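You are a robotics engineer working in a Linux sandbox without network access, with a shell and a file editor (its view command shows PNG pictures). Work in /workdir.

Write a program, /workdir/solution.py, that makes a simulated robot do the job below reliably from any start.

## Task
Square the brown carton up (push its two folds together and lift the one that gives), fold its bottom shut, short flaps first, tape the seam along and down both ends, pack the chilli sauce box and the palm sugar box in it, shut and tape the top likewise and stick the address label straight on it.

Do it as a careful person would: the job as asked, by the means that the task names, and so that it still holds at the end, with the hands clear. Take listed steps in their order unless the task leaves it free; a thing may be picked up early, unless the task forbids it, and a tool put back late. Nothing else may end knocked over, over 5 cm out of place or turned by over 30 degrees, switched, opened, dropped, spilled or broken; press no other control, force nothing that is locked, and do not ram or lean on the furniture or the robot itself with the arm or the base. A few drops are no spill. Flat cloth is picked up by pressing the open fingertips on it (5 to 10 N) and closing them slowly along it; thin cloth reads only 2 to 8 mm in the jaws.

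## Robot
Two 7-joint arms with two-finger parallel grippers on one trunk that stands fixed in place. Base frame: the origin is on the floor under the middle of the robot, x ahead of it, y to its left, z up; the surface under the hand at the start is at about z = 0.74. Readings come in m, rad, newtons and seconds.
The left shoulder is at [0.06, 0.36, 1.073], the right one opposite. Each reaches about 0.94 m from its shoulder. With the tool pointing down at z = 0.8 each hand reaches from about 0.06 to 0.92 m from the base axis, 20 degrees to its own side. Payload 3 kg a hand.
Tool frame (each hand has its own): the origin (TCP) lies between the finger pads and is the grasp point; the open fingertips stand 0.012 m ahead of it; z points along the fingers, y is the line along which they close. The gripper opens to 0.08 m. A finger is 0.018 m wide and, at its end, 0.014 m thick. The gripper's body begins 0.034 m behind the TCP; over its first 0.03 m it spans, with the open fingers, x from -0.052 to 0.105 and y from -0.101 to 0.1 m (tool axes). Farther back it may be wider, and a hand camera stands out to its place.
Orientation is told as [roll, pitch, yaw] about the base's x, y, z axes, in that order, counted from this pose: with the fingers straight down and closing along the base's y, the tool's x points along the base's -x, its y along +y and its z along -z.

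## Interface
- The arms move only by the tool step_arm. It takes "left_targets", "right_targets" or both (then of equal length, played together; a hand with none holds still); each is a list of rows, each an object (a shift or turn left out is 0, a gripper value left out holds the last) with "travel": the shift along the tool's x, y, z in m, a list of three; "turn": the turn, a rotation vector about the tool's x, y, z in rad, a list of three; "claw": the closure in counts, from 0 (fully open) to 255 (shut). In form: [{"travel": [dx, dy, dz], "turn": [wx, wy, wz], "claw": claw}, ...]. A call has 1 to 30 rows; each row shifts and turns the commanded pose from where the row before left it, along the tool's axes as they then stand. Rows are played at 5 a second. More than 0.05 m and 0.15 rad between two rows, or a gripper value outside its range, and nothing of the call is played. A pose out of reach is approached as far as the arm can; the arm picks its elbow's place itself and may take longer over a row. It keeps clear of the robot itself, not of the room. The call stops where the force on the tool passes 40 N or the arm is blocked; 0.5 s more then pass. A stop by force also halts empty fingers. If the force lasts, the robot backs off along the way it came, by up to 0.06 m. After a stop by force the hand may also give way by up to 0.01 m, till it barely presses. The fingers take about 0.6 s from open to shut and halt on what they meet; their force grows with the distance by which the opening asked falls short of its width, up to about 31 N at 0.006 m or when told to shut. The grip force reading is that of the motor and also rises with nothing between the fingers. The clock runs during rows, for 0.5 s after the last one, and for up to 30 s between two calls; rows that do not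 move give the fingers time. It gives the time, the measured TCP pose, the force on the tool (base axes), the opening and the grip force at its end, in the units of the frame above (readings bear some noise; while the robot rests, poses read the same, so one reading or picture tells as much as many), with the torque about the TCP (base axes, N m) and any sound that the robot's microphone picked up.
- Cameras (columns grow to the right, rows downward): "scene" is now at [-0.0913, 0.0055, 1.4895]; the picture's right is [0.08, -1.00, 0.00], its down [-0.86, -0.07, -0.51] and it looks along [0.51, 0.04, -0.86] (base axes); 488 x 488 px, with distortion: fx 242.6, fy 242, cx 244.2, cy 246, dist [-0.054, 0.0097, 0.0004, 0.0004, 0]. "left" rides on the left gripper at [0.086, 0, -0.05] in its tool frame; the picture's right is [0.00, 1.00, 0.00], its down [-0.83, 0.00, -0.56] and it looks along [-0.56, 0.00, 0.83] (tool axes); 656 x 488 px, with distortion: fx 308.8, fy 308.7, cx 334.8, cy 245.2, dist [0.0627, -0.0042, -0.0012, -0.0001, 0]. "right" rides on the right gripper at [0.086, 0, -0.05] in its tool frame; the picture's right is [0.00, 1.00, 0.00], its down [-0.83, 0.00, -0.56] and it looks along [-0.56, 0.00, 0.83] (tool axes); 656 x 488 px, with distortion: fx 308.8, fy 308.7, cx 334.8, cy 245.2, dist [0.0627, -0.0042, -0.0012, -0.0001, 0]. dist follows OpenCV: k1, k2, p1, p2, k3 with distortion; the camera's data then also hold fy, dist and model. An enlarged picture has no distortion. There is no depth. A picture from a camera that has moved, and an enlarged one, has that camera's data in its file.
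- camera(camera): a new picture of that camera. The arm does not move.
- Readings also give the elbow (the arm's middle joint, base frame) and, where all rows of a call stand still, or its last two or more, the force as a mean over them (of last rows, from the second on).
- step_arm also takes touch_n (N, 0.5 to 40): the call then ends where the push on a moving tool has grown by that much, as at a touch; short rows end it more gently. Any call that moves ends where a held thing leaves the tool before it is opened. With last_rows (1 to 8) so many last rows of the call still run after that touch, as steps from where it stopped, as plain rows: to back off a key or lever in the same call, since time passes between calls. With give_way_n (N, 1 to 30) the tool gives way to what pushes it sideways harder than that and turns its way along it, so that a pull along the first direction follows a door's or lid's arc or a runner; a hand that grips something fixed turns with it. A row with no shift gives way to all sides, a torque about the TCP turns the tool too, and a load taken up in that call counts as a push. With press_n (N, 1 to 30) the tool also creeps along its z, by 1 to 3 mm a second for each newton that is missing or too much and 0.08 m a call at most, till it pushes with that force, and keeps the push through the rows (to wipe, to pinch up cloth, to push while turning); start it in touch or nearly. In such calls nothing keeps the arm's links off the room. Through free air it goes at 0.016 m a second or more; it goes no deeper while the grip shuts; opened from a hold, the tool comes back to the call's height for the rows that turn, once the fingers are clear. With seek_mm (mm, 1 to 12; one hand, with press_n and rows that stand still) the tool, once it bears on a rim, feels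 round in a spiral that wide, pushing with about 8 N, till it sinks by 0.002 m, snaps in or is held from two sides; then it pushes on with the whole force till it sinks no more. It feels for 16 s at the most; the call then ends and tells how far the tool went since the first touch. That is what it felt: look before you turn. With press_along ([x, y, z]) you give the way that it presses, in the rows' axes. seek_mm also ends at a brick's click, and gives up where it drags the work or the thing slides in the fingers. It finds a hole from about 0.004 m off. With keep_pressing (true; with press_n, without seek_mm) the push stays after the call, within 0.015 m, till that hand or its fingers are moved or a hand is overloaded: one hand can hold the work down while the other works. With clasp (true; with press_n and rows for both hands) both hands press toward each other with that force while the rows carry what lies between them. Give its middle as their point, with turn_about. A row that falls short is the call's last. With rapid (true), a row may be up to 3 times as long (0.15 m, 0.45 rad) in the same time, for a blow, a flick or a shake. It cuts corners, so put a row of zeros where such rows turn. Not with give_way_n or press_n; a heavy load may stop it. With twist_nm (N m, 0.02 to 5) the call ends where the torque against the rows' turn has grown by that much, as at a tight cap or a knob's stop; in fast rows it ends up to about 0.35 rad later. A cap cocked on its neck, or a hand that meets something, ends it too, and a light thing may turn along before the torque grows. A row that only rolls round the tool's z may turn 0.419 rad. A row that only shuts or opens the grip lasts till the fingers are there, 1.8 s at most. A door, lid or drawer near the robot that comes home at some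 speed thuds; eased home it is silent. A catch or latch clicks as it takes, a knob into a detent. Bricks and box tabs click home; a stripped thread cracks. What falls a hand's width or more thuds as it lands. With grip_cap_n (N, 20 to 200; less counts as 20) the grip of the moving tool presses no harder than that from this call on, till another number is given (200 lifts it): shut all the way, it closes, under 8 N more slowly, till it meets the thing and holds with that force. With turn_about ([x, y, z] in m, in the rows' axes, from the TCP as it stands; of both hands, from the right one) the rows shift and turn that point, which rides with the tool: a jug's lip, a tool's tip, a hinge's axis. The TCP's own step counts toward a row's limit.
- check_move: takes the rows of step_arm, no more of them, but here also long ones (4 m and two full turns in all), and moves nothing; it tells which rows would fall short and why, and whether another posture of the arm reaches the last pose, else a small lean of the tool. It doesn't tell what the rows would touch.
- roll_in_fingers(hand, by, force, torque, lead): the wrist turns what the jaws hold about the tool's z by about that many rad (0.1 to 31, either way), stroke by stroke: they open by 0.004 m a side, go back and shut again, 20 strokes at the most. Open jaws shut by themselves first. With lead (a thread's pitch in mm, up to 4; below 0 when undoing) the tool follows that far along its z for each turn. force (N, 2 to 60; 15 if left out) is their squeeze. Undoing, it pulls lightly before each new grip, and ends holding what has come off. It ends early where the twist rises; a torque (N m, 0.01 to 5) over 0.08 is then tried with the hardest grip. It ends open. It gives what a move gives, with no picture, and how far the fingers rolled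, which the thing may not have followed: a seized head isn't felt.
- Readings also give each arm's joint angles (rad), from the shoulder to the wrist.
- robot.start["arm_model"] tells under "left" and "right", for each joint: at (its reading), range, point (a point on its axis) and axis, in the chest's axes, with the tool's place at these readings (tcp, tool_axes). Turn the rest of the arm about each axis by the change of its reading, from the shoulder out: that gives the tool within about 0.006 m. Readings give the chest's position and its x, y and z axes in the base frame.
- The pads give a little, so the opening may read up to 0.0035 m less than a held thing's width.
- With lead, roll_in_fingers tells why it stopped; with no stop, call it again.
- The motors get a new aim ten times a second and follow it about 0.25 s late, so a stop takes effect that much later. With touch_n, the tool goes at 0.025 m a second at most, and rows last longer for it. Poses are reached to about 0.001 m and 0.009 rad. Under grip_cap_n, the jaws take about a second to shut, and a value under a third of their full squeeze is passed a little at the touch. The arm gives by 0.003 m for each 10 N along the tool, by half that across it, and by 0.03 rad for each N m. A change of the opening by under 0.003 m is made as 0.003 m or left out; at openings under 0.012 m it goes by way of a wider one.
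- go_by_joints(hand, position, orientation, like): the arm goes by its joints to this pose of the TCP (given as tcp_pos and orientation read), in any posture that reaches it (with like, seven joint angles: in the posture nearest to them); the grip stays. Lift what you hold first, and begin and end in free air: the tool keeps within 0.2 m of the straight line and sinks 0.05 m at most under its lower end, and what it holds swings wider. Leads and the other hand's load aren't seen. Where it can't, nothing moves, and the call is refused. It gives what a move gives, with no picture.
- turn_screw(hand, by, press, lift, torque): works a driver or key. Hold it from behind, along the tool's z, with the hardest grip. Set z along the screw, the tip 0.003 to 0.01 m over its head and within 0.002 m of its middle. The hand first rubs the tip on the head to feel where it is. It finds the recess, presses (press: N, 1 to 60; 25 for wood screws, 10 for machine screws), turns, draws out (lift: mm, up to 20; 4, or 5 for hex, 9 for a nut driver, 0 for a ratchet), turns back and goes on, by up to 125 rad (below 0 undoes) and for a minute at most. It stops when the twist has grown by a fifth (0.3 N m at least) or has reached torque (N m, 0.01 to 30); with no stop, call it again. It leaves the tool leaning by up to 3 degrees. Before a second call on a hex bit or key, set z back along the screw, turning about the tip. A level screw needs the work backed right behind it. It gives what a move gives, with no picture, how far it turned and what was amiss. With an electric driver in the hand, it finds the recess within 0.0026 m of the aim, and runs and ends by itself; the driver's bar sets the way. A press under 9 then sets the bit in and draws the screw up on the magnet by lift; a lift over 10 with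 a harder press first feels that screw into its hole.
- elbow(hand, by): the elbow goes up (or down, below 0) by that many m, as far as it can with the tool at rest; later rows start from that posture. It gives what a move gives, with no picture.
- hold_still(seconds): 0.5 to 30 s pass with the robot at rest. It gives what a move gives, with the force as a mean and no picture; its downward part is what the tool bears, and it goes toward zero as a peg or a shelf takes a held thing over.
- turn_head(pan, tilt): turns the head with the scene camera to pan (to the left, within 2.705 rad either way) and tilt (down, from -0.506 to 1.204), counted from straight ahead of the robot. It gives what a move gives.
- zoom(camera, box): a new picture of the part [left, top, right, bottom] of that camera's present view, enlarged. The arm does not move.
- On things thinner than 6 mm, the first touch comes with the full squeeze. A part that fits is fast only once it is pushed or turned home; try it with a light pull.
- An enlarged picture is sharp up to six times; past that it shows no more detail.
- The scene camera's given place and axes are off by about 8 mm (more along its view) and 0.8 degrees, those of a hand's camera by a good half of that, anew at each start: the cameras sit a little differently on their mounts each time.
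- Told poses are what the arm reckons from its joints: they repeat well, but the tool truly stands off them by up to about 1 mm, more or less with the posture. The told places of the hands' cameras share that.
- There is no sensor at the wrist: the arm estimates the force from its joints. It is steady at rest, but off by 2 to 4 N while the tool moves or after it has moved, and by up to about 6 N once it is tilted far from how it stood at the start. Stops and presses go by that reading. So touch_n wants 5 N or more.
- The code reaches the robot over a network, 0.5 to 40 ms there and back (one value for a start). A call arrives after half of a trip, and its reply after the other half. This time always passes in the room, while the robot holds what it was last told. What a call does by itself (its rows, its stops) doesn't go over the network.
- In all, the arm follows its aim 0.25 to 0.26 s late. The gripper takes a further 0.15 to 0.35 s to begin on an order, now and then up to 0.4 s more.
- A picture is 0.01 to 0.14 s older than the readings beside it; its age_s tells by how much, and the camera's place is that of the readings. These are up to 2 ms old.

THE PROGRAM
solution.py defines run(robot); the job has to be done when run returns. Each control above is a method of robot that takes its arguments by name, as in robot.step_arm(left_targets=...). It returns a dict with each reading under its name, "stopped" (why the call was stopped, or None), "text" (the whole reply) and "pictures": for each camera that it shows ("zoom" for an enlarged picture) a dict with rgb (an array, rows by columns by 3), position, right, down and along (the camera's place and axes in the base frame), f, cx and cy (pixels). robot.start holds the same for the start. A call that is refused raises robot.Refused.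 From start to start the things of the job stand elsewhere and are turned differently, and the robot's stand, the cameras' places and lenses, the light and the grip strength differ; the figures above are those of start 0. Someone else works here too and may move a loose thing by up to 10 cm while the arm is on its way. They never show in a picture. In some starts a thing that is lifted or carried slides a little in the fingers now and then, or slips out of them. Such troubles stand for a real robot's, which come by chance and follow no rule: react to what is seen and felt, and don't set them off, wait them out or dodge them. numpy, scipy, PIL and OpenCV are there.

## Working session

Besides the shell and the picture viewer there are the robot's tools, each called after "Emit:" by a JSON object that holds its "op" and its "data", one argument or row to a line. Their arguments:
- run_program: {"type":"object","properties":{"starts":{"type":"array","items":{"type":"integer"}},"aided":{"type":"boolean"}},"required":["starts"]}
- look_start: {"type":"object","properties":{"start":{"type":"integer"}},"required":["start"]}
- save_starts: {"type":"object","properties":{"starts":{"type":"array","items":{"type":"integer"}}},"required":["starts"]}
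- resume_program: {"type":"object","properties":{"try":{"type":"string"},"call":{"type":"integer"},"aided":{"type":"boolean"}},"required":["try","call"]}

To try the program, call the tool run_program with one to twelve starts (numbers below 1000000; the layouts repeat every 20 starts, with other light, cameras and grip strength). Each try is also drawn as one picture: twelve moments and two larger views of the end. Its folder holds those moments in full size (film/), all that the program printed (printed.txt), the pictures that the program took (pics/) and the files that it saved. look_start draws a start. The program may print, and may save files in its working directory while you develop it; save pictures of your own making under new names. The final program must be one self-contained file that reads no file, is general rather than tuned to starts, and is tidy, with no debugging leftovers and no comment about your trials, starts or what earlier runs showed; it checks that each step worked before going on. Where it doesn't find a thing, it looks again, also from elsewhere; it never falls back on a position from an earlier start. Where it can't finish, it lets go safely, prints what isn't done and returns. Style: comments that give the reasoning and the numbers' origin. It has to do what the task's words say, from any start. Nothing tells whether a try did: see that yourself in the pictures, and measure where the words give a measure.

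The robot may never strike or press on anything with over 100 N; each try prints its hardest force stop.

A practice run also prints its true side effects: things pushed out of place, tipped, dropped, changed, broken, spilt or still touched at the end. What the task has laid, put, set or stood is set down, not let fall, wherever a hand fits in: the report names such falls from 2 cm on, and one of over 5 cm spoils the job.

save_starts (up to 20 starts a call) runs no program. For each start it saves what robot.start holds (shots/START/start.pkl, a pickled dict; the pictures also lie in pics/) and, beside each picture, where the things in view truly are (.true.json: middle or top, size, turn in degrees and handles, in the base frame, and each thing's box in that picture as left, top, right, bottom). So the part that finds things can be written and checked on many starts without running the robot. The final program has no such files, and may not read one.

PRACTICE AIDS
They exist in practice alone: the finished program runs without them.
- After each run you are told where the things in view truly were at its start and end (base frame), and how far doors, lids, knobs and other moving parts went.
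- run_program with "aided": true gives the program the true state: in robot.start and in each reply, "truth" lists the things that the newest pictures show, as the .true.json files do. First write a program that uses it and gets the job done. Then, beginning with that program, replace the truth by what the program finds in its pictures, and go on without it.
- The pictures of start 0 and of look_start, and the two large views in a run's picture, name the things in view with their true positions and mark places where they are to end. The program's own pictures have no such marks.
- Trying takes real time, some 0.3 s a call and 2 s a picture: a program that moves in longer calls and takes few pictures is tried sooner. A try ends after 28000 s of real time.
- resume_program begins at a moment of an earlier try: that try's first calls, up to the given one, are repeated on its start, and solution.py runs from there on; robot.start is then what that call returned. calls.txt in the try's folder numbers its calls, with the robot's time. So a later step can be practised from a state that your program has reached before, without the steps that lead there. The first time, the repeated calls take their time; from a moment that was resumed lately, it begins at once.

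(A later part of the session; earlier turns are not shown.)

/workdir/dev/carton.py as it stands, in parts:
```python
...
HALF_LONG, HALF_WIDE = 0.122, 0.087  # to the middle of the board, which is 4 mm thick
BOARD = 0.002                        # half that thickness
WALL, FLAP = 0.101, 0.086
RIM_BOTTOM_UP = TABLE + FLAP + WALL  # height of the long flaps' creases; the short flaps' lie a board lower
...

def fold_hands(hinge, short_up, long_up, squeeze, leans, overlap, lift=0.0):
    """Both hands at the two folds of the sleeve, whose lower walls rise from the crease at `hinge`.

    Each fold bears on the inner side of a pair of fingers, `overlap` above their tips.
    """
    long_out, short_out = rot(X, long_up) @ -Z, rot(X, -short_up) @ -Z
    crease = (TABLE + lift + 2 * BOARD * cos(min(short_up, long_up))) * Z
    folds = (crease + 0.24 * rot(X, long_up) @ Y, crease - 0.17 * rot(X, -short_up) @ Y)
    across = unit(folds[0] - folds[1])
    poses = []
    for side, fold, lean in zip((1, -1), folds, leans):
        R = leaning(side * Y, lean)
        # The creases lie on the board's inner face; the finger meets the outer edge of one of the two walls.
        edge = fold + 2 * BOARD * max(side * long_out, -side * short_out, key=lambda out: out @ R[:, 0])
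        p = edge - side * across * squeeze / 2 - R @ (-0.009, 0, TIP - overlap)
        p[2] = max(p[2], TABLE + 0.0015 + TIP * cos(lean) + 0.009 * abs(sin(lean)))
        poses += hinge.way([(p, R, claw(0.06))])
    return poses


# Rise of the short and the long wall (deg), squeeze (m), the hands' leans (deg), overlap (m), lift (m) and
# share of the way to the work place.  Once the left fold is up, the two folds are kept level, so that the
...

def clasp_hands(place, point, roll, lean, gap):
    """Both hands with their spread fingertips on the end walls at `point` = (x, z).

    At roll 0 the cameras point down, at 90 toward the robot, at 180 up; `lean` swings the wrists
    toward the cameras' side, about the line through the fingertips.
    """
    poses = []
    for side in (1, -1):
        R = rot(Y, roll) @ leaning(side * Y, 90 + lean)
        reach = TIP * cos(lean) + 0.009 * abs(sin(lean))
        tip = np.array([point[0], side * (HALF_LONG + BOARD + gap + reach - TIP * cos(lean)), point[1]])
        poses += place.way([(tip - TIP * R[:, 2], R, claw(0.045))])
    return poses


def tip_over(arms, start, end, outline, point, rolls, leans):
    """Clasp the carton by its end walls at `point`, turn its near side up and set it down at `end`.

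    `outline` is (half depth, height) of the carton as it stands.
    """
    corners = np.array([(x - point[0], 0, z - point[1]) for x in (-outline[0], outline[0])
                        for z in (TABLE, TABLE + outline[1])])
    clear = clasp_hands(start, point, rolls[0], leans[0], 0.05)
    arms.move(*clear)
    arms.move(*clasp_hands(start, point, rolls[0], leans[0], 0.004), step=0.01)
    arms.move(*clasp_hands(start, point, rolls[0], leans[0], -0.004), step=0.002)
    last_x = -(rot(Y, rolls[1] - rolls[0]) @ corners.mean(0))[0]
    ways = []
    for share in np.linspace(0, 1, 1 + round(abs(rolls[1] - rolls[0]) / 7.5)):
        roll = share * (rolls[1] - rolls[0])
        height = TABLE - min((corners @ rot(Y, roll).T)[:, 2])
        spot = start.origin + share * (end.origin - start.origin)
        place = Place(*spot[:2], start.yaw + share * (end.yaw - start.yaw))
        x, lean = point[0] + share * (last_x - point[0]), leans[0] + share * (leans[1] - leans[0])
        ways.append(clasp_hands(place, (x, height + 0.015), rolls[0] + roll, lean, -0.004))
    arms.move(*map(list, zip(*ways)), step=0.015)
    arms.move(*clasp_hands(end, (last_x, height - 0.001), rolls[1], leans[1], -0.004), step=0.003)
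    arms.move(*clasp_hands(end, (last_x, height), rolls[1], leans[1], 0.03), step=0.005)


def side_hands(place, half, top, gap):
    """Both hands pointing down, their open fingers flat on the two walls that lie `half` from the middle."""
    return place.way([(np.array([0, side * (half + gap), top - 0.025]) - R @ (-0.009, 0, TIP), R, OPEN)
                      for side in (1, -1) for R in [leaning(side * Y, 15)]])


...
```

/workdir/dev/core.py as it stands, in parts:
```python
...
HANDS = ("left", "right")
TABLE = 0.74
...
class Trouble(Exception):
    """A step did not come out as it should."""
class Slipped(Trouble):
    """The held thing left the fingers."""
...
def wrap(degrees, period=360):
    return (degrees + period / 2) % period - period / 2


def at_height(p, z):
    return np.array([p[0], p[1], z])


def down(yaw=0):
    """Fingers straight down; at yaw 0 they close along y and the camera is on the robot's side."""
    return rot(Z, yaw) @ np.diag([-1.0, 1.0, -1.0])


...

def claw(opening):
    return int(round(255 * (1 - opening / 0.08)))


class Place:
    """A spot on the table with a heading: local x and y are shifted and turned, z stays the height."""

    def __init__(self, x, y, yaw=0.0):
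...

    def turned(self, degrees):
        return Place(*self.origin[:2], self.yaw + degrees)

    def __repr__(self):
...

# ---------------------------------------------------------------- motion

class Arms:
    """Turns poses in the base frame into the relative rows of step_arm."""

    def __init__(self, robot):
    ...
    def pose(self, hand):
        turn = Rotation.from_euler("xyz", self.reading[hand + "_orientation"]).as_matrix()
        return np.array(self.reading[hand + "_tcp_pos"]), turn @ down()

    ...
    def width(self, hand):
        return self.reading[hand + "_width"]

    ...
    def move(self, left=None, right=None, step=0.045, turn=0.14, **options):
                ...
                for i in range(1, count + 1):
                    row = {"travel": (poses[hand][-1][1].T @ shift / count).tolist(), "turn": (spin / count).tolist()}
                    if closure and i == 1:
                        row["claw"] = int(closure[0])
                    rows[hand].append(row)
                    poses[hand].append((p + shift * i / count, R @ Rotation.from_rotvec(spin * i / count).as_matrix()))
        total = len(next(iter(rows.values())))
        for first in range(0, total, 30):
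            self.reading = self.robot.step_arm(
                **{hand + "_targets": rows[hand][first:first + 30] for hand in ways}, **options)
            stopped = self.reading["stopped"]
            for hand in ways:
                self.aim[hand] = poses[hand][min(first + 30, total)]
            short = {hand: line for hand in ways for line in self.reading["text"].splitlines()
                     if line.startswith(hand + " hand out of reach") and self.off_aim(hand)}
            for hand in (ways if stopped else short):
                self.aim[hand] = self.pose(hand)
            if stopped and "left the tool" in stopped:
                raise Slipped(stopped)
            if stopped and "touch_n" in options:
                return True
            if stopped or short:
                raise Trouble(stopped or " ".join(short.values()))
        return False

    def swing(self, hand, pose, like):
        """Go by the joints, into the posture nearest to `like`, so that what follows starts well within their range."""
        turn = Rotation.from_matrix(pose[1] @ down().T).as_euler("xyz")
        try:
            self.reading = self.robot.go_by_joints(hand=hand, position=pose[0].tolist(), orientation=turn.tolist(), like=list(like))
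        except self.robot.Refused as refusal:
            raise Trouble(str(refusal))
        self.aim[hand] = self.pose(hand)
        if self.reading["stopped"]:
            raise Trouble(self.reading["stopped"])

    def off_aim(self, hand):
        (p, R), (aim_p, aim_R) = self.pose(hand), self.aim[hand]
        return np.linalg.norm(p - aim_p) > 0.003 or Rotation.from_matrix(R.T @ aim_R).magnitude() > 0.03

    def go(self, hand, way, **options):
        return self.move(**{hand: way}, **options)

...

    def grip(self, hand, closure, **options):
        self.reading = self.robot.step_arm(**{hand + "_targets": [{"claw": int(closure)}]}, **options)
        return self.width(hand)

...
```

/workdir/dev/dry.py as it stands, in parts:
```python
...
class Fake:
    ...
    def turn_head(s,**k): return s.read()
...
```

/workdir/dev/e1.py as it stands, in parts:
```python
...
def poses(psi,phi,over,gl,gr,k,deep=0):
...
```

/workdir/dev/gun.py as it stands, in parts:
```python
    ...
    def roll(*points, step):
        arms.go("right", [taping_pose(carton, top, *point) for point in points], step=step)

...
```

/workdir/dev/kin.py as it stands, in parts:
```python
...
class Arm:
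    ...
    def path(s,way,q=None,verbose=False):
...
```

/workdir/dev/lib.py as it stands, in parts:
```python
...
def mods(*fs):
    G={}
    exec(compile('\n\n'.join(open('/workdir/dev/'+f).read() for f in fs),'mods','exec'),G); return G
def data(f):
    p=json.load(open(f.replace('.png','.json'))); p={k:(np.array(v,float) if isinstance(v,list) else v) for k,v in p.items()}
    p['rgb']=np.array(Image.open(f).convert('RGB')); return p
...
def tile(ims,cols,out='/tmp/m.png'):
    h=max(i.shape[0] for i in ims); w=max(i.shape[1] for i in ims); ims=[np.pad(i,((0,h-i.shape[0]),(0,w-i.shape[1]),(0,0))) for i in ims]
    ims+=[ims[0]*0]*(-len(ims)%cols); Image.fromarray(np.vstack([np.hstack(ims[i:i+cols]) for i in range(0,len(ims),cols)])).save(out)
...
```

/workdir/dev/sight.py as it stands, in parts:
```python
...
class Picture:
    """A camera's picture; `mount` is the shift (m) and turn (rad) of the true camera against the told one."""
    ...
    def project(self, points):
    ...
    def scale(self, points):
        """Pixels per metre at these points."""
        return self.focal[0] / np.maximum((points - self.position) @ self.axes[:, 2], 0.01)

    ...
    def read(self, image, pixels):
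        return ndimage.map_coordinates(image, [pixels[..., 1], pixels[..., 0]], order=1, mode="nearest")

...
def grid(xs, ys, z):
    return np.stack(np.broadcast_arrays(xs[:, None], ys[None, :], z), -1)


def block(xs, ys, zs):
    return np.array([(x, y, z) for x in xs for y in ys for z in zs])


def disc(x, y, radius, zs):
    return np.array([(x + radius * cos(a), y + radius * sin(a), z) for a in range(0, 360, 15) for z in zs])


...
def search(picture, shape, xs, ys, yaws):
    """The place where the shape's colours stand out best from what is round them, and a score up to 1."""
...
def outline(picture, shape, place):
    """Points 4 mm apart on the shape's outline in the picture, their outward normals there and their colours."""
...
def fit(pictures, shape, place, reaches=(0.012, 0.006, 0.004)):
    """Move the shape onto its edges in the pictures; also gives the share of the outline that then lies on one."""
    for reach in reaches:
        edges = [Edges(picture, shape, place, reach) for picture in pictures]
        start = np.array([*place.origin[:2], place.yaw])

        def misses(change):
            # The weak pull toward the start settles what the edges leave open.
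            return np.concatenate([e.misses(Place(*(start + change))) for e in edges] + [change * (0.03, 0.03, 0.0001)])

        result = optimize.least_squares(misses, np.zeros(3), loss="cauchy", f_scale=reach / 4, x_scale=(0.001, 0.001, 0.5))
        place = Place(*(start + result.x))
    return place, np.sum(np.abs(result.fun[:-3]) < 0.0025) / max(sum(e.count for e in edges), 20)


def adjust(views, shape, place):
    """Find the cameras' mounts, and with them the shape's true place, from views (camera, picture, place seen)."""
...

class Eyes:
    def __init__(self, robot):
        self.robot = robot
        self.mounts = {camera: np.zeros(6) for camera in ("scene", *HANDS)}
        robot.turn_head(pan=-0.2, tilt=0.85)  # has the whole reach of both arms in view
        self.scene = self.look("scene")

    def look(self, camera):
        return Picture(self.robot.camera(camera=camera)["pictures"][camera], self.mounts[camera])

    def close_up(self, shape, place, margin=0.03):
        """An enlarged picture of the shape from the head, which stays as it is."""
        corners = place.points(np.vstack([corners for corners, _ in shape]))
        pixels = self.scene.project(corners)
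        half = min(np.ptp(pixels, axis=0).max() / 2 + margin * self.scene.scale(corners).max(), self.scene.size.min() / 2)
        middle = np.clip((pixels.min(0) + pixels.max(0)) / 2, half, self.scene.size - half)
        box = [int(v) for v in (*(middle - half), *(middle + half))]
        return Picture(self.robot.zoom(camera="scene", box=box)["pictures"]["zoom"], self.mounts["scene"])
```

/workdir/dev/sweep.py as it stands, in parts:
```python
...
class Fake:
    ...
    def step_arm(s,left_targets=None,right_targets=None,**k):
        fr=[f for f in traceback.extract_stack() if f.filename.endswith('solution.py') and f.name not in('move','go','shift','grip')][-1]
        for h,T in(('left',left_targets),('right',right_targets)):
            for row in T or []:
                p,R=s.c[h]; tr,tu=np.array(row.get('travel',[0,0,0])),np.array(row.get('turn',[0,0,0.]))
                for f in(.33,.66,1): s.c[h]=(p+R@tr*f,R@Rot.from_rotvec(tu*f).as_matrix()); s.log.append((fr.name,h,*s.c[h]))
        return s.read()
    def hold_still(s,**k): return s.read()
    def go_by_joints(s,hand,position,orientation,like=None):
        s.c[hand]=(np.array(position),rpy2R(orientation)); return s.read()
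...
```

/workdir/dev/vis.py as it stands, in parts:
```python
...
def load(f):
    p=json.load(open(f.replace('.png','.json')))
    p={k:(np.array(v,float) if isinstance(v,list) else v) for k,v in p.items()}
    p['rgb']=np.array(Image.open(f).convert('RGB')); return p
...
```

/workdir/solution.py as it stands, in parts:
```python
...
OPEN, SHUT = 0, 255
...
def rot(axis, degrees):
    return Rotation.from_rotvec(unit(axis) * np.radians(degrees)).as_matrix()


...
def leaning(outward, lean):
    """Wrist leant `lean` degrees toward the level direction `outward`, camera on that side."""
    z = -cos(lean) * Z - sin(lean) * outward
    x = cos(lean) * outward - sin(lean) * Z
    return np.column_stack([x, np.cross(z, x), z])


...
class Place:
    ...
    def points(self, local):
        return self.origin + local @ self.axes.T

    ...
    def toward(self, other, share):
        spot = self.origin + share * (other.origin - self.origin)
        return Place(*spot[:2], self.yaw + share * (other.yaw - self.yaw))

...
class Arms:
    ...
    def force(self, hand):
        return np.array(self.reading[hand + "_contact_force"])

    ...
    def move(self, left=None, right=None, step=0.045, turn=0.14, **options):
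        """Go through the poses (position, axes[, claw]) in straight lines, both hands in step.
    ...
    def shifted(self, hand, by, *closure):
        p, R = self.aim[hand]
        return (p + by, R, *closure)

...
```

```bash
cd /workdir/dev; python3 - <<'E'
s=open('core.py').read()
s=s.replace('''def claw(opening):
    return int(round(255 * (1 - opening / 0.08)))
''','''def claw(opening):
    return int(round(255 * (1 - opening / 0.08)))


def raised(pose, by, *closure):
    return (pose[0] + by * Z, pose[1], *closure)
''')
s=s.replace('''    def turned(self, degrees):
        return Place(*self.origin[:2], self.yaw + degrees)
''','''    def changed(self, x, y, yaw):
        return Place(self.origin[0] + x, self.origin[1] + y, self.yaw + yaw)

    def moved(self, x, y):
        return Place(*self(x, y, 0)[:2], self.yaw)

    def turned(self, degrees):
        return self.changed(0, 0, degrees)

    def near(self, other, distance, degrees):
        return np.linalg.norm(self.origin - other.origin) < distance and abs(wrap(self.yaw - other.yaw)) < degrees
''')
a=s.index("            self.reading = self.robot.step_arm(\n"); b=s.index("        return False\n")
s=s[:a]+'''            for hand in ways:
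                self.aim[hand] = poses[hand][min(first + 30, total)]
            reading = self.robot.step_arm(**{hand + "_targets": rows[hand][first:first + 30] for hand in ways}, **options)
            if self.take(reading, ways, "touch_n" in options):
                return True
'''+s[b:]
a=s.index("    def swing("); b=s.index("    def off_aim(")
s=s[:a]+'''    def take(self, reading, moved, touching=False):
        """Note a call's reply.  After a stop, or a pose out of reach, the rows go on from where the hand is."""
        self.reading, stopped = reading, reading["stopped"]
        short = {hand: line for hand in moved for line in reading["text"].splitlines()
                 if line.startswith(hand + " hand out of reach") and self.off_aim(hand, 0.003)}
        for hand in HANDS:
            if hand in short or stopped and (hand in moved or self.off_aim(hand, 0.006)):
                self.aim[hand] = self.pose(hand)
        if stopped and "left the tool" in stopped:
            raise Slipped(stopped)
        if short or stopped and not touching:
            raise Trouble(stopped or " ".join(short.values()))
        return bool(stopped)

    def swing(self, hand, pose, like):
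        """Go by the joints, into the posture nearest to `like`, so that what follows starts well within their range."""
        turn = Rotation.from_matrix(pose[1] @ down().T).as_euler("xyz")
        try:
            reading = self.robot.go_by_joints(hand=hand, position=pose[0].tolist(), orientation=turn.tolist(), like=list(like))
        except self.robot.Refused as refusal:
            raise Trouble(str(refusal))
        self.take(reading, [hand])
        self.aim[hand] = self.pose(hand)

'''+s[b:]
s=s.replace('''    def off_aim(self, hand):''','''    def off_aim(self, hand, distance):''').replace("> 0.003 or Rotation.from_matrix(R.T @ aim_R).magnitude() > 0.03","> distance or Rotation.from_matrix(R.T @ aim_R).magnitude() > 10 * distance")
a=s.index("    def grip(")
s=s[:a]+'''    def grip(self, hand, closure):
        self.take(self.robot.step_arm(**{hand + "_targets": [{"claw": int(closure)}]}), [hand])
        return self.width(hand)

    def rest(self, seconds=0.5):
        self.take(self.robot.hold_still(seconds=seconds), [])

    def withdraw(self, *hands):
        """Straight up over everything on the table, then out of the head's view."""
        for hand in hands or HANDS:
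            p, R = self.aim[hand]
            if np.linalg.norm(p - REST[hand][0]) > 0.005:
                if p[2] < 1.05:
                    self.go(hand, (at_height(p, 1.05), R))
                self.swing(hand, REST[hand], ELBOW_UP)
'''
s=s.replace('''# ---------------------------------------------------------------- motion
''','''# ---------------------------------------------------------------- motion
REST = {"left": (np.array([0.42, 0.33, 1.08]), down()), "right": (np.array([0.45, -0.50, 1.08]), down())}
ELBOW_UP = (0, -0.1, 0, 2.4, 0, 0.85, 0)

''')
open('core.py','w').write(s)

s=open('sight.py').read()
s=s.replace('''        start = np.array([*place.origin[:2], place.yaw])

        def misses(change):
            # The weak pull toward the start settles what the edges leave open.
            return np.concatenate([e.misses(Place(*(start + change))) for e in edges] + [change * (0.03, 0.03, 0.0001)])
''','''
        def misses(change):
            # The weak pull toward the start settles what the edges leave open.
            return np.concatenate([e.misses(place.changed(*change)) for e in edges] + [change * (0.03, 0.03, 0.0001)])
''').replace("place = Place(*(start + result.x))","place = place.changed(*result.x)")
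a=s.index("class Eyes:")
s=s[:a]+'''def table_edges(picture):
    """x of the table's front edge, where it gets darker, and y of its left one, where the grey gives way to wood."""
    xs, ys = np.arange(0.15, 0.65, 0.002), np.arange(-0.45, 0.2, 0.005)
    light = np.log(picture.read(picture.light, picture.project(grid(xs, ys, TABLE))))
    rise = np.median(light[5:] - light[:-5], 1) - np.abs(np.median(light[5:], 1) - np.log(picture.table_light)) / 2
    front = xs[rise.argmax() + 2]
    xs, ys = front + np.arange(0.03, 0.35, 0.005), np.arange(0, 0.75, 0.002)
    warm = picture.read(picture.warmth, picture.project(grid(xs, ys, TABLE))) > picture.grey_warmth + 0.1
    return front, ys[np.cumsum(warm.mean(0) - 0.6).argmin()] - 0.01
'''
open('sight.py','w').write(s)
E
cat > shapes.py <<'E'
# ---------------------------------------------------------------- the things' shapes, measured in pictures
def box_shape(size, colour):
    return [(block((-size[0] / 2, size[0] / 2), (-size[1] / 2, size[1] / 2), (TABLE, TABLE + size[2])), colour)]


def panel(half, ys):
    """A part of the flat carton's upper face, which rises by 6 mm from the left fold to the crease."""
    return np.array([(x, y, np.interp(y, (0.035, 0.205), (0.754, 0.748))) for x in (-half, half) for y in ys]), "lit brown"


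# The flat carton's place is the middle of its outline: a long and a short panel with their flaps, and the walls.
FLAT = [panel(0.137, (-0.2025, 0.0325)), panel(0.133, (0.0375, 0.2025)), panel(0.0505, (-0.2042, 0.035, 0.2042))]
FLAT_ROUGH = [panel(0.135, (-0.204, 0.204))]
CHILLI, SUGAR = (0.165, 0.055, 0.07), (0.14, 0.052, 0.05)
GUN = [(block((-0.153, -0.024), (-0.028, -0.006), (0.754, 0.784)), "red"), (disc(0.037, 0.010, 0.053, (0.745, 0.793)), "brown")]
# The feeder is told in its label's place; it shows as a dark rim round three sides of the label.
FEEDER = [(block((-0.033, 0.085), (-0.06, 0.06), (TABLE, 0.815)), "dark")]
LABEL = [(block((-0.057, 0.057), (-0.038, 0.038), (0.815,)), "white")]
LABEL_ROUGH = LABEL + [(block(xs, ys, (0.815,)), "dark") for xs, ys in (
    ((-0.03, 0.08), (-0.058, -0.04)), ((-0.03, 0.08), (0.04, 0.058)), ((0.06, 0.083), (-0.058, 0.058)))]
E
cat > /tmp/t5.py <<'E'
import sys; sys.path.insert(0,'/workdir/dev')
from lib import *
G=mods('core.py','sight.py','shapes.py'); globals().update(G)
L=pickle.load(open('/workdir/dev/layouts.pkl','rb'))
fs=[(n,f'/workdir/shots/{n}/pics/000_scene.png') for n in range(20)]+[(n%20,sorted(glob.glob(f'/workdir/runs/076_start{n}/pics/*_scene.png'))[1]) for n in (100,104,106,110,117,119)]
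for n,f in fs:
    p=Picture(data(f),np.zeros(6)); d=L[n]; fr,le=table_edges(p); s='%2d edges %3.0f %3.0f'%(n,(fr-d['edge'][0])*1e3,(le-d['edge'][1])*1e3); t0=time.time()
    for k,sh,ro,yaws in(('flat',FLAT,FLAT_ROUGH,range(-90,90,4)),('label',LABEL,LABEL_ROUGH,range(-60,61,5)),('chilli',box_shape(CHILLI,'red'),None,range(-90,90,5)),('sugar',box_shape(SUGAR,'yellow'),None,range(-90,90,5)),('gun',GUN,None,range(-180,180,6))):
        sc,P=search(p,ro or sh,(fr,fr+.55),(le-1.2,le),yaws); T=Place(*d[k]); T=T.moved(0,-.085) if k=='flat' else T
        P,q=fit([p],sh,P); s+=' |%.2f %.2f %3.0f %3.0f %3.0f'%(sc,q,*(P.origin-T.origin)[:2]*1e3,wrap(P.yaw-T.yaw,180))
    print(s,'%.1fs'%(time.time()-t0))
E
python3 /tmp/t5.py
```

```text
 0 edges  -8   0 |0.91 0.50 -25  12  -1 |0.34 0.96 -22   8  -1 |0.92 0.50 -15  14   3 |0.77 0.58 -13  10   0 |0.61 0.59 -32  27  -2 1.2s
 1 edges  12   0 |0.75 0.41  27  -1   2 |0.42 0.57  30   9  -2 |0.85 0.44  27   4   0 |0.65 0.57  26   5  -0 |0.54 0.77  41 -10  -0 1.2s
 2 edges   2   8 |0.83 0.51   8  -4   0 |0.46 0.55  16   2  -1 |0.71 0.68  18   2  -1 |0.92 0.78  12   2   0 |0.59 0.76  -0  -0  -0 1.3s
 3 edges  12  -6 |0.85 0.45  19  -0   1 |0.48 0.60  25   2   0 |0.87 0.79  34   1   0 |0.63 0.70  22   3   0 |0.51 0.72   0   0   0 1.2s
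 4 edges   6  -2 |0.92 0.70   6   3  -0 |0.60 0.59   5   6   1 |0.47 0.62   5   4  -0 |0.75 0.63   7   2  -3 |0.56 0.78   8  -0  -2 1.1s
 5 edges  -4  -8 |0.96 0.75 -10   3  -1 |0.40 0.68  -7   1   1 |0.88 0.67   1   5   1 |0.74 0.54   0   5   3 |0.56 0.66  -7   7  -2 1.1s
 6 edges   6  -4 |0.94 0.89  12  17   1 |0.41 0.70   8  18   2 |0.95 0.40  13  14  -2 |0.83 0.62  10  13  -0 |0.58 0.67   0  -0  -0 1.1s
 7 edges  54 -12 |0.93 0.63 -13  -2  -1 |0.50 0.61   3   2  -2 |0.90 0.52  -2   7  -0 |0.94 0.69  -2   4  -2 |0.62 0.82 -13  -8  -2 1.1s
 8 edges  -2 -14 |0.94 0.65 -20  21  -0 |0.59 0.69  -9  20   1 |0.82 0.53 -10  20  -0 |0.76 0.71  -8  22  -1 |0.54 0.62 -27  30  -3 1.1s
 9 edges  10  -4 |0.94 0.83   5   3  -0 |0.62 0.69   7   3  -2 |0.87 0.66  10   5  -0 |0.94 0.71  12   4  -1 |0.58 0.75   6   0  -2 1.3s
10 edges   2   6 |0.94 0.86 -24 -17   0 |0.63 0.73 -21 -16   1 |0.89 0.79 -18 -17  -2 |0.86 0.70 -17 -12   1 |0.56 0.82  -0  -0  -0 1.2s
11 edges   6   6 |0.89 0.50   3 -14   1 |0.48 0.51   8 -12  -1 |0.86 0.59  18  -8  -1 |0.89 0.79  12  -6   2 |0.50 0.76   0   0   0 1.1s
12 edges  10   0 |0.92 0.89  -8   8   0 |0.60 0.72  -3   7   1 |0.92 0.66  -2  11   2 |0.73 0.71   0   6  -2 |0.53 0.72  -8   7  -1 1.0s
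13 edges  -2   2 |0.92 0.79  -5 -21   0 |0.54 0.67  -7 -20  -1 |0.94 0.71  -3 -20  -0 |0.95 0.70  -4 -21   1 |0.56 0.84   0  -0   0 1.1s
14 edges   0  10 |0.97 0.80 -17   2   1 |0.52 0.76 -19   1   0 |0.95 0.85 -12  -1  -1 |0.75 0.76 -15  -0  -0 |0.59 0.69   0  -0  -0 1.1s
15 edges  26  -2 |0.92 0.86   1  15   1 |0.49 0.77   2  15  -0 |0.95 0.84   8  14  -0 |0.82 0.69   6  17   0 |0.55 0.77   5  13  -2 1.1s
16 edges   6   6 |0.93 0.69   7   5   1 |0.40 0.55   3  12  -1 |0.92 0.85   4   7   0 |0.76 0.65   3  12   1 |0.54 0.88  14   1  -1 1.1s
17 edges   4  -8 |0.95 0.68 -12  22   0 |0.43 0.71 -12  18  -0 |0.92 0.64  -1  17  -0 |0.95 0.96  -9  21   2 |0.61 0.67  -6  28  -2 1.1s
18 edges   0  -2 |0.96 0.85  -5   6  -1 |0.38 0.64   0   3  -3 |0.85 0.36   8   7   1 |0.89 0.61  14   7  -1 |0.56 0.78  -4   2  -2 1.1s
19 edges -10   6 |0.88 0.87  -7  -7  -1 |0.43 0.80  -1  -7  -0 |0.94 0.60  -0  -5   0 |0.54 0.79  -1  -7   0 |0.46 0.67  -6  -9  -2 1.1s
 0 edges  12 -12 |0.87 0.96  -0  -1   0 |0.46 0.69  -1   1   2 |0.91 0.46   3   2   0 |0.87 0.71   1  -1   1 |0.54 0.70   6  -3  -1 1.1s
 4 edges  30  14 |0.76 0.46  24   1  -0 |0.69 0.47  42  17  -1 |0.85 0.60  37  15  -1 |0.92 0.80  41  18   0 |0.55 0.72  28  -4  -1 1.1s
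 6 edges  -4 -18 |0.93 0.81   1   2  -0 |0.44 0.71   1   2   1 |0.94 0.66   5   0  -2 |0.90 0.60   3   0  -1 |0.48 0.63 -12 -20  -0 1.1s
10 edges  36  38 |0.86 0.49  10   6   0 |0.60 0.63  20   9  -2 |0.87 0.82  18   8  -1 |0.70 0.59  21  15   2 |0.53 0.80  32  22  -1 1.0s
17 edges  10 -34 |0.97 0.76 -11   3  -0 |0.49 0.73  -6  -4  -0 |0.84 0.76  -0  -3  -2 |0.95 0.96  -1  -3   0 |0.62 0.69 -10   5  -2 1.1s
19 edges -14  10 |0.89 0.55 -10   8   1 |0.58 0.86 -13   3   0 |0.96 0.51  -4   3   1 |0.80 0.80  -9  -1   1 |0.49 0.59  -9  20  -1 1.1s
```

```bash
cd /workdir/dev; cat > /tmp/t6.py <<'E'
import sys; sys.path.insert(0,'/workdir/dev')
from lib import *
G=mods('core.py','sight.py','shapes.py'); globals().update(G); ims=[]
for n in (7,15,0,6,4,19):
    d=data(f'/workdir/shots/{n}/pics/000_scene.png'); p=Picture(d,np.zeros(6)); fr,le=table_edges(p)
    px=np.float32(p.project(grid(np.arange(.8,.15,-.002),np.arange(.6,-.6,-.002),TABLE))); im=cv2.remap(d['rgb'],px[...,0],px[...,1],1)
    cv2.line(im,(0,int((.8-fr)*500)),(40,int((.8-fr)*500)),(255,0,255)); cv2.line(im,(560,int((.8-fr)*500)),(600,int((.8-fr)*500)),(255,0,255)); cv2.line(im,(int((.6-le)*500),0),(int((.6-le)*500),60),(255,0,255)); ims.append(im)
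tile(ims,3)
E
rm -f /tmp/m.png; python3 /tmp/t6.py
```

```text
(no output)
```

View /tmp/m.png

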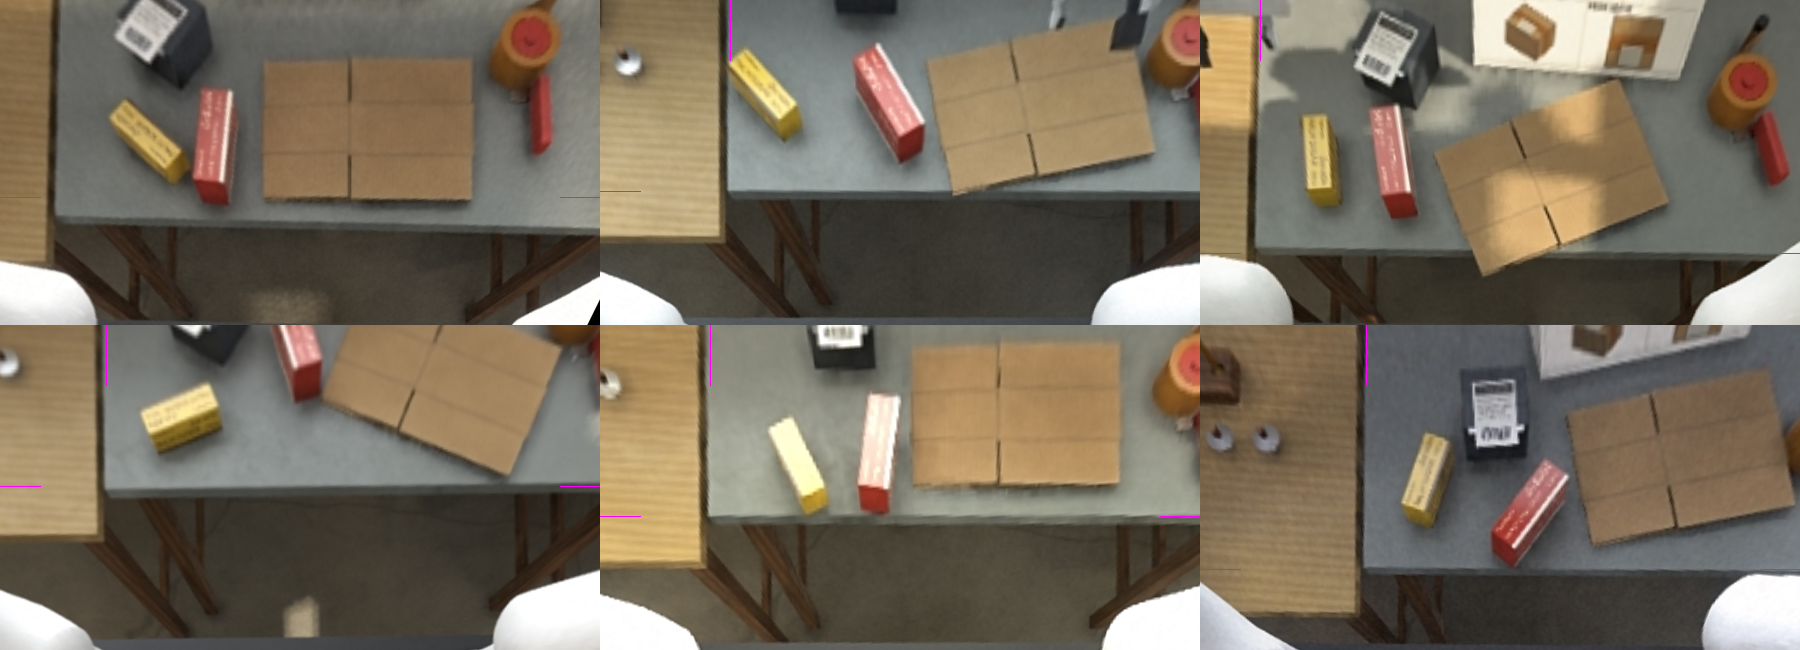

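```bash
cd /workdir/dev; python3 - <<'E'
s=open('sight.py').read()
s=s.replace('''    light = np.log(picture.read(picture.light, picture.project(grid(xs, ys, TABLE))))
    rise = np.median(light[5:] - light[:-5], 1) - np.abs(np.median(light[5:], 1) - np.log(picture.table_light)) / 2
    front = xs[rise.argmax() + 2]
''','''    light = np.log(np.median(picture.read(picture.light, picture.project(grid(xs, ys, TABLE))), 1))
    # Before the top's edge come 15 mm of its shaded side, then the darker floor.
    front = xs[20 + np.argmax(2 * light[22:] - light[18:-4] - light[:-22] - np.abs(light[22:] - np.log(picture.table_light)))]
''')
open('sight.py','w').write(s)
E
cat > eyes.py <<'E'
# ---------------------------------------------------------------- finding things
SHOULDER = {"left": np.array([0.06, 0.36, 0]), "right": np.array([0.06, -0.36, 0])}


class Thing:
    """A loose thing: its shape, the headings that it can be told at and, if given, a plainer shape to search for."""

    def __init__(self, name, shape, yaws, rough=None):
        self.name, self.shape, self.yaws, self.rough = name, shape, yaws, rough or shape
        self.place = None

    def footprint(self):
        return footprint(self.shape, self.place)


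class Eyes:
    def __init__(self, robot, arms):
        self.robot, self.arms = robot, arms
        self.mounts = {camera: np.zeros(6) for camera in ("scene", *HANDS)}
        robot.turn_head(pan=-0.2, tilt=0.85)  # has the whole reach of both arms in view
        self.scene = self.look("scene")
        self.front, self.left = table_edges(self.scene)

    def look(self, camera):
        return Picture(self.robot.camera(camera=camera)["pictures"][camera], self.mounts[camera])

    def close_up(self, shape, place, margin=0.04):
        """An enlarged picture of the shape from the head, which stays as it is."""
        corners = place.points(np.vstack([corners for corners, _ in shape]))
        pixels = self.scene.project(corners)
        half = min(np.ptp(pixels, axis=0).max() / 2 + margin * self.scene.scale(corners).max(), self.scene.size.min() / 2)
        middle = np.clip((pixels.min(0) + pixels.max(0)) / 2, half, self.scene.size - half)
        box = [int(v) for v in (*(middle - half), *(middle + half))]
        return Picture(self.robot.zoom(camera="scene", box=box)["pictures"]["zoom"], self.mounts["scene"])

    def look_down(self, hand, target, yaw, height=1.02):
        """The hand's picture from above, with `target` in its middle, as far as the arm's reach allows."""
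        # The camera stands 0.086 behind the TCP and looks 34 degrees ahead.
        p = at_height(target, 0) - rot(Z, yaw) @ X * (0.6 * (height + 0.05 - TABLE) - 0.086)
        out = p - SHOULDER[hand]
        p = SHOULDER[hand] + out * min(1, 0.72 / np.linalg.norm(out))
        self.arms.go(hand, (at_height(p, height), down(yaw)))
        return self.look(hand)

    def find(self, thing, hands=HANDS):
        """Search the whole table from the head, and failing that with the cameras of these (free) hands."""
        def pictures():
            yield self.look("scene")
            for hand in hands:
                for y in (0, 0.3):
                    yield self.look_down(hand, SHOULDER[hand] * (0, 0.7 - y / 0.36, 0) + X * (self.front + 0.2), 0, 1.12)
                self.arms.withdraw(hand)

        for picture in pictures():
            score, place = search(picture, thing.rough, (self.front, self.front + 0.55), (self.left - 1.2, self.left), thing.yaws)
            if score > 0.25:
                from_head = picture.mount is self.mounts["scene"]
                place, share = fit([self.close_up(thing.shape, place) if from_head else picture], thing.shape, place)
                if share > 0.4:
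                    self.arms.withdraw(*hands)
                    thing.place = place
                    return place
        raise Trouble(f"the {thing.name} is not to be seen")

    def calibrate(self, flat):
        """Find how the three cameras sit on their mounts, from five views of the flat carton."""
        def view(camera, picture):
            near = [place.origin[i] + np.array([-0.05, 0.05]) for i in (0, 1)]
            seen = search(picture, flat.rough, *near, place.yaw + np.arange(-3, 4, 3))[1]
            return camera, picture, fit([picture], flat.shape, seen)[0]

        for _ in range(3):
            place = self.find(flat)
            views = [view("scene", self.close_up(flat.shape, place))]
            for hand, side in zip(HANDS, (1, -1)):
                for y, yaw in ((0.05, 90), (0.17, 10)):
                    views.append(view(hand, self.look_down(hand, place(0, side * y, 0), place.yaw - side * yaw)))
                self.arms.withdraw(hand)
            flat.place, share = adjust(views, flat.shape, place)
            # The views only agree if the carton lay still all the while.
            self.scene = self.look("scene")
            if share > 0.6 and fit([self.close_up(flat.shape, place)], flat.shape, flat.place)[0].near(flat.place, 0.003, 1):
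                self.front, self.left = table_edges(self.scene)
                return
            for mount in self.mounts.values():
                mount[:] = 0
        raise Trouble("the cameras do not agree on where the carton lies")

    def approach(self, hand, thing, look):
        """Bring the hand over the thing, which may have been moved meanwhile; `look` goes there and takes the picture."""
        for _ in range(4):
            place, share = fit([look(thing.place)], thing.shape, thing.place)
            if share > 0.5 and place.near(thing.place, 0.015, 8):
                thing.place = place
                return place
            self.arms.withdraw(hand)
            self.find(thing, [hand])
        raise Trouble(f"the {thing.name} is not where the head sees it")

    def locate(self, shape, place, state):
        """Check that the carton has this shape and stands near `place`; gives its exact place."""
        picture = self.close_up(shape, place, 0.06)
        for guess in (place, search(picture, shape, *[place.origin[i] + np.array([-0.1, 0.1]) for i in (0, 1)],
                                    place.yaw + np.arange(-30, 31, 3))[1]):
            seen, share = fit([picture], shape, guess, (0.02, 0.012, 0.006, 0.004))
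            if share > 0.5:
                return seen
        raise Trouble(f"the carton is not {state}")
E
python3 - <<'E'
s=open('/workdir/dev/carton.py').read()
a=s.index('REST = '); b=s.index('def fold_hands')
s=s[:a]+'''# Postures for level hands at the carton's ends that keep the elbows up and leave the wrists room to roll.
LEVEL_POSTURE = {"left": (-0.4, 0.85, 0.95, 2.4, 2.0, 0.95, -1.7), "right": (-0.5, 0.8, 0.2, 1.85, 1.0, 1.8, -1.1)}


def slide_flat(arms, start, end):
    """Press on the flat carton with both hands and slide it; they lean so that a far one can be reached."""
    def hands(place, height):
        return place.way([(np.array([x, y, height]), leaning(np.sign(y) * Y, 20), SHUT) for x, y in ((-0.03, 0.105), (0, -0.085))])

    pressing = TABLE + 4 * BOARD + 0.012  # the leaning fingertips then lie 2 mm under the upper face, at about 6 N
    for height, step in ((0.92, 0.045), (pressing + 0.015, 0.045), (pressing, 0.004)):
        arms.move(*hands(start, height), step=step)
    arms.move(*map(list, zip(*[hands(start.toward(end, share), pressing) for share in np.linspace(0, 1, 7)[1:]])), step=0.015)
    arms.move(*hands(end, 0.92))


'''+s[b:]
s=s.replace('def fold_hands(hinge, short_up, long_up, squeeze, leans, overlap, lift=0.0):','def fold_hands(hinge, short_up, long_up, squeeze, leans, overlap):').replace('TABLE + lift + 2','TABLE + 2')
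a=s.index('# Rise of the short'); b=s.index('def clasp_hands')
s=s[:a]+'''# Rise of the short and the long wall (deg), squeeze (m), the hands' leans (deg) and overlap (m).
# Once the left fold is up, the two folds are kept level, so that the push runs square to the fingers.
# The creases spring back, so they are bent on to 132 degrees (they lock at 135) before the long wall is
# laid down.  The left hand leans just enough to clear the wall above it.
SQUARING = (
    (0, 5, 0.014, (-5, -3), 0.007), (0, 15, 0.012, (0, -3), 0.007), (0, 30, 0.010, (0, -3), 0.007),
    (12, 32, 0.008, (3, 0), 0.008), (25, 33, 0.006, (5, 3), 0.010), (36, 33, 0.004, (7, 5), 0.011),
    (44, 34, 0.004, (9, 5), 0.011), (54, 37, 0.004, (13, 5), 0.011), (64, 40, 0.004, (19, 5), 0.011),
    (75, 43, 0.004, (28, 5), 0.011), (86, 46, 0.003, (38, 5), 0.011), (86, 28, 0.002, (38, 5), 0.009),
    (87, 14, 0.001, (34, 5), 0.007), (88, 5, 0, (30, 5), 0.005))


def squeeze(arms, place):
    """How hard (N) the two hands push toward each other along the place's y."""
    return (arms.force("left") - arms.force("right")) @ place.axes @ Y / 2


def square_up(arms, work):
    """Push the folds together and lift the left one; ends with the sleeve on its long wall at `work`."""
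    hinge = work.moved(0, -0.12)
    wide = fold_hands(hinge, 0, 0, -0.016, (-5, -3), 0.008)
    for height, step in ((0.92, 0.045), (0.775, 0.045), (wide[0][0][2], 0.005)):
        arms.move(*[(at_height(p, height), R, c) for p, R, c in wide], step=step)
    arms.move(*fold_hands(hinge, 0, 0, 0.014, (-5, -3), 0.008), step=0.003)
    if squeeze(arms, work) < 5:
        arms.move(*wide, step=0.01)
        raise Trouble("the folds are not between the hands")
    arms.move(*map(list, zip(*[fold_hands(hinge, *shape) for shape in SQUARING])), step=0.008)
    along = work.axes @ Y
    arms.move([arms.shifted("left", 0.02 * along), arms.shifted("left", 0.03 * along + 0.08 * Z)],
              [arms.shifted("right", -0.03 * along), arms.shifted("right", -0.08 * along)], step=0.02)


'''+s[b:]
a=s.index('def tip_over'); b=s.index('def side_hands')
s=s[:a]+'''def level_hands(arms, carton):
    for hand, pose in zip(HANDS, clasp_hands(carton, (0, 1.05), 90, 0, 0.08)):
        arms.swing(hand, pose, LEVEL_POSTURE[hand])


def tip_over(arms, start, end, outline, point, lean=0):
    """Clasp the carton by its end walls at `point`, turn its near side up and set it down at `end`.

    `outline` is (half depth, height) of the carton as it stands; the wrists end `lean` degrees over level.
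    """
    corners = np.array([(x - point[0], 0, z - point[1]) for x in (-outline[0], outline[0])
                        for z in (TABLE, TABLE + outline[1])])
    for gap, step in ((0.05, 0.045), (0.004, 0.01), (-0.004, 0.002)):  # 4 mm too close make 10 N
        arms.move(*clasp_hands(start, point, 90, 0, gap), step=step)
    if squeeze(arms, start) < 4:
        raise Trouble("the carton is not between the hands")
    last_x = -(rot(Y, 90) @ corners.mean(0))[0]
    way = []
    for share in np.linspace(0, 1, 13):
        height = TABLE - min((corners @ rot(Y, 90 * share).T)[:, 2])
        x = point[0] + share * (last_x - point[0])
        way.append(clasp_hands(start.toward(end, share), (x, height + 0.015), 90 + 90 * share, share * lean, -0.004))
    arms.move(*map(list, zip(*way)), step=0.015)
    arms.move(*clasp_hands(end, (last_x, height - 0.001), 180, lean, -0.004), step=0.003)
    if squeeze(arms, end) < 4:
        raise Slipped("the carton slipped from between the hands")
    arms.move(*clasp_hands(end, (last_x, height), 180, lean, 0.03), step=0.005)


def stand_bottom_up(arms, carton, work):
    """Stand the lying sleeve on its far flaps; held high up, so that the hands' bodies clear the table."""
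    level_hands(arms, carton)
    tip_over(arms, carton, work, (WALL / 2 + FLAP, 2 * (HALF_WIDE + BOARD)), (0, 0.875))


def stand_upright(arms, carton, work):
    """Two quarter turns, each with the fingers on the end walls themselves, clear of the loose flaps."""
    depth, height = HALF_WIDE + BOARD, RIM_BOTTOM_UP + 2 * BOARD - TABLE
    level_hands(arms, carton)
    tip_over(arms, carton, work, (depth, height), (-0.05, 0.877))
    arms.move(*clasp_hands(work, (0.0155, 0.87), 135, 0, 0.05))
    tip_over(arms, work, work, (height / 2, 2 * depth), (0.0155, 0.87), lean=20)


'''+s[b:]
open('/workdir/dev/carton.py','w').write(s)
s=open('/workdir/dev/flaps.py').read()
s=s.replace('''def raised(pose, by, *closure):
    return (pose[0] + by * Z, pose[1], *closure)


''','')
open('/workdir/dev/flaps.py','w').write(s)
E
cat flaps.py | sed -n 15,80p; grep -n "tips\|withdraw" /workdir/runs/06[345]_start21/solution.py | tail; sed -n '/^def job/,$p' /workdir/runs/066_start21/solution.py;  sed -n '/^def job/,$p' /workdir/runs/071_start21/solution.py
```

```text
def spread(arms, carton, rim, both):
    """Bend the far long flap outward, and with `both` the near one too; they spring back halfway.

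    The empty carton weighs 1 N, so the pushes must cancel, or else the left hand holds the near flap.
    The hands lean apart diagonally, which keeps the left wrist from the right forearm.
    """
    near, far = [[(*on_flap(np.array([side * HALF_WIDE, 0, rim]), -side * X, angle, reach, R, face=-1), SHUT)
                  for angle, reach in ((16, 0.072), (0, 0.07), (-20, 0.068), (-40, 0.066), (-65, 0.064), (-90, 0.062))]
                 for side, R in ((-1, leaning(rot(Z, -60) @ -X, 28)), (1, leaning(rot(Z, -45) @ X, 20)))]
    if not both:
        near = [(np.array([-HALF_WIDE, 0.085, rim + FLAP - 0.011]), leaning(Y, 30), claw(0.04))] * len(far)
    ways = carton.way(near), carton.way(far)
    arms.move(*[[raised(way[0], 0.07, way[0][2]), way[0]] for way in ways])
    if not both:
        arms.grip("left", SHUT)
    arms.move(*[[pose[:2] for pose in way[1:]] for way in ways], step=0.01)
    arms.move(*[[way[-2][:2], way[-3][:2]] for way in ways], step=0.025)
    if not both:
        arms.grip("left", claw(0.04))
    arms.move(*[raised(way[-3], 0.08) for way in ways], step=0.025)


def shut_flaps(arms, carton, rim, both):
    """Fold the short flaps, then the near and the far long one; ends with the left hand holding these two."""
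    # The short flaps go in together, so that the pushes cancel.  The right hand's open fingers end on both;
    # it stands 35 mm beyond the seam with its camera over the spread flap, to leave room for the near flap.
    low = rim - 2 * BOARD
    left = [on_flap(np.array([0.012, HALF_LONG, low]), -Y, angle, reach, leaning(Y, 60))
            for angle, reach in ((-14, 0.062), (0, 0.055), (15, 0.043), (35, 0.033), (55, 0.028), (75, 0.028), (88, 0.028), (90, 0.028), (90, 0.028))]
    right = [on_flap(np.array([0.035, -HALF_LONG, low]), Y, angle, reach, down(180), span=(0.040, 0.054))
             for angle, reach in ((-14, 0.074), (0, 0.072), (18, 0.071), (33, 0.07), (44, 0.07), (52, 0.07), (60, 0.07), (75, 0.072), (90, 0.075))]
    arms.go("right", (arms.aim["right"][0], down(90)))  # the wrist can only get round this way
    arms.move(carton.way([raised(left[0], 0.06, SHUT), left[0]]), carton.way([raised(right[0], 0.06, OPEN), right[0]]))
    arms.move(carton.way(left[1:4]), carton.way(right[1:4]), step=0.008)
    arms.move(carton.way(left[4:]), carton.way(right[4:]), step=0.008)

    # The near flap: the fingertip slides toward the crease as it pushes, which holds the carton down.
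    near = [on_flap(np.array([-HALF_WIDE, y, rim]), X, angle, reach, leaning(rot(Z, swing) @ -X, 45))
            for angle, reach, y, swing in ((-62, 0.074, 0.07, -65), (-45, 0.073, 0.07, -65), (-22, 0.072, 0.07, -65), (0, 0.07, 0.07, -65),
                                           (20, 0.063, 0.07, -65), (42, 0.056, 0.07, -65), (65, 0.052, 0.07, -55), (90, 0.05, 0.07, -45))]
    near = near if both else near[2:]
    R = near[0][1]
    clear = arms.shifted("left", carton.axes @ (0, 0.06, 0.04))
    arms.go("left", [clear] + carton.way([(np.array([-0.19, 0.16, rim + 0.1]), R), (near[0][0] + (-0.025, 0.015, 0.02), R), near[0]]))
    arms.go("left", carton.way(near[1:-2]), step=0.008)
    # Half shut, it already keeps the short flaps down, so the right hand can leave.
    arms.go("right", [arms.shifted("right", 0.09 * Z), *carton.way([(np.array([0.1, -0.08, rim + 0.12]), leaning(-Y, 13), claw(0.06))])])
    arms.go("left", carton.way(near[-2:]), step=0.008)

    # The far flap is drawn in by the farther of two open fingers; the nearer one then lands on the near flap.
    R = leaning(-Y, 13)
    far = [on_flap(np.array([HALF_WIDE, -0.075, rim]), -X, angle, reach, R, span=(-0.044, -0.030))
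           for angle, reach in ((-30, 0.076), (-15, 0.076), (0, 0.075), (20, 0.07), (45, 0.06), (70, 0.053), (90, 0.05))]
    behind = (np.array([HALF_WIDE + FLAP + 0.005, -0.075, rim + 0.04]) - R @ (0, -0.030, TIP), R)
    arms.go("right", carton.way([raised(behind, 0.06), behind]))
    arms.go("right", carton.way(far[:3]), step=0.008)
    arms.go("right", carton.way(far[3:]), step=0.008)

    R = leaning(Y, 20)
    hold = on_flap(np.array([0, 0.095, rim]), -X, 90, 0, R)
    arms.go("left", [arms.shifted("left", carton.axes @ (-0.02, 0.02, 0.04)), *carton.way([raised(hold, 0.04, claw(0.06)), raised(hold, 0.01)])])
    arms.go("left", carton.way([raised(hold, -0.002)]), step=0.004)
    arms.shift("right", carton.axes @ (0, -0.03, 0.08))
/workdir/runs/064_start21/solution.py:289:    Each fold bears on the inner side of a pair of fingers, `overlap` above their tips.
/workdir/runs/064_start21/solution.py:336:    """Both hands with their spread fingertips on the end walls at `point` = (x, z).
/workdir/runs/064_start21/solution.py:339:    toward the cameras' side, about the line through the fingertips.
/workdir/runs/065_start21/solution.py:9:TIP = 0.012  # the fingertips stand this far ahead of the TCP
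/workdir/runs/065_start21/solution.py:298:def withdraw(arms, hands=HANDS):
/workdir/runs/065_start21/solution.py:308:    Each fold bears on the inner side of a pair of fingers, `overlap` above their tips.
/workdir/runs/065_start21/solution.py:355:    """Both hands with their spread fingertips on the end walls at `point` = (x, z).
/workdir/runs/065_start21/solution.py:358:    toward the cameras' side, about the line through the fingertips.
/workdir/runs/065_start21/solution.py:607:    withdraw(a); joints(a,'left'); joints(a,'right'); print(a.reading['t'],a.aim['left'][0])
/workdir/runs/065_start21/solution.py:610:    withdraw(a); T=T_all(a); c=see_shut(a)
def job(a):
    work=Place(0.53,-0.08,15); top=0.849; gun=Place(0.695,-0.485,22)

    c=see_shut(a)
    spread(a,c,RIM_UPRIGHT,True); pk(a)
    withdraw(a); T=T_all(a); c=see_shut(a)
    pack_box(a,see_box(T,'chilli sauce box'),(0.165,0.055,0.07),c,1,18,0.8205)
    a.go('left',(np.array([0.45,0.3,1.1]),down(-45))); c=see_shut(a)
    pack_box(a,see_box(T,'palm sugar box'),(0.14,0.052,0.05),c,-1,9,0.803)
    a.go('left',(np.array([0.45,0.3,1.1]),down(-45))); c=see_shut(a)


def job(a):
    work=Place(0.53,-0.08,15); top=0.847; gun=Place(0.695,-0.485,22)
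    withdraw(a); T=T_all(a); c=see_shut(a); g=see_box(T,'red tape gun'); print(g)
    shut_flaps(a,c,RIM_UPRIGHT,True)
    c=see_shut(a)
    take_gun(a,gun,c.yaw)
    lay_strip(a,c,top,0.112)
    put_gun(a,gun,c.yaw)
    withdraw(a); c=see_shut(a)
    a.go('right',look_pose(c(0,-0.124,0.82), c.axes@(0,0.7,-0.7), 0.25, c.axes@-X)); snap(a,cam='right')
    withdraw(a,['right'])
```

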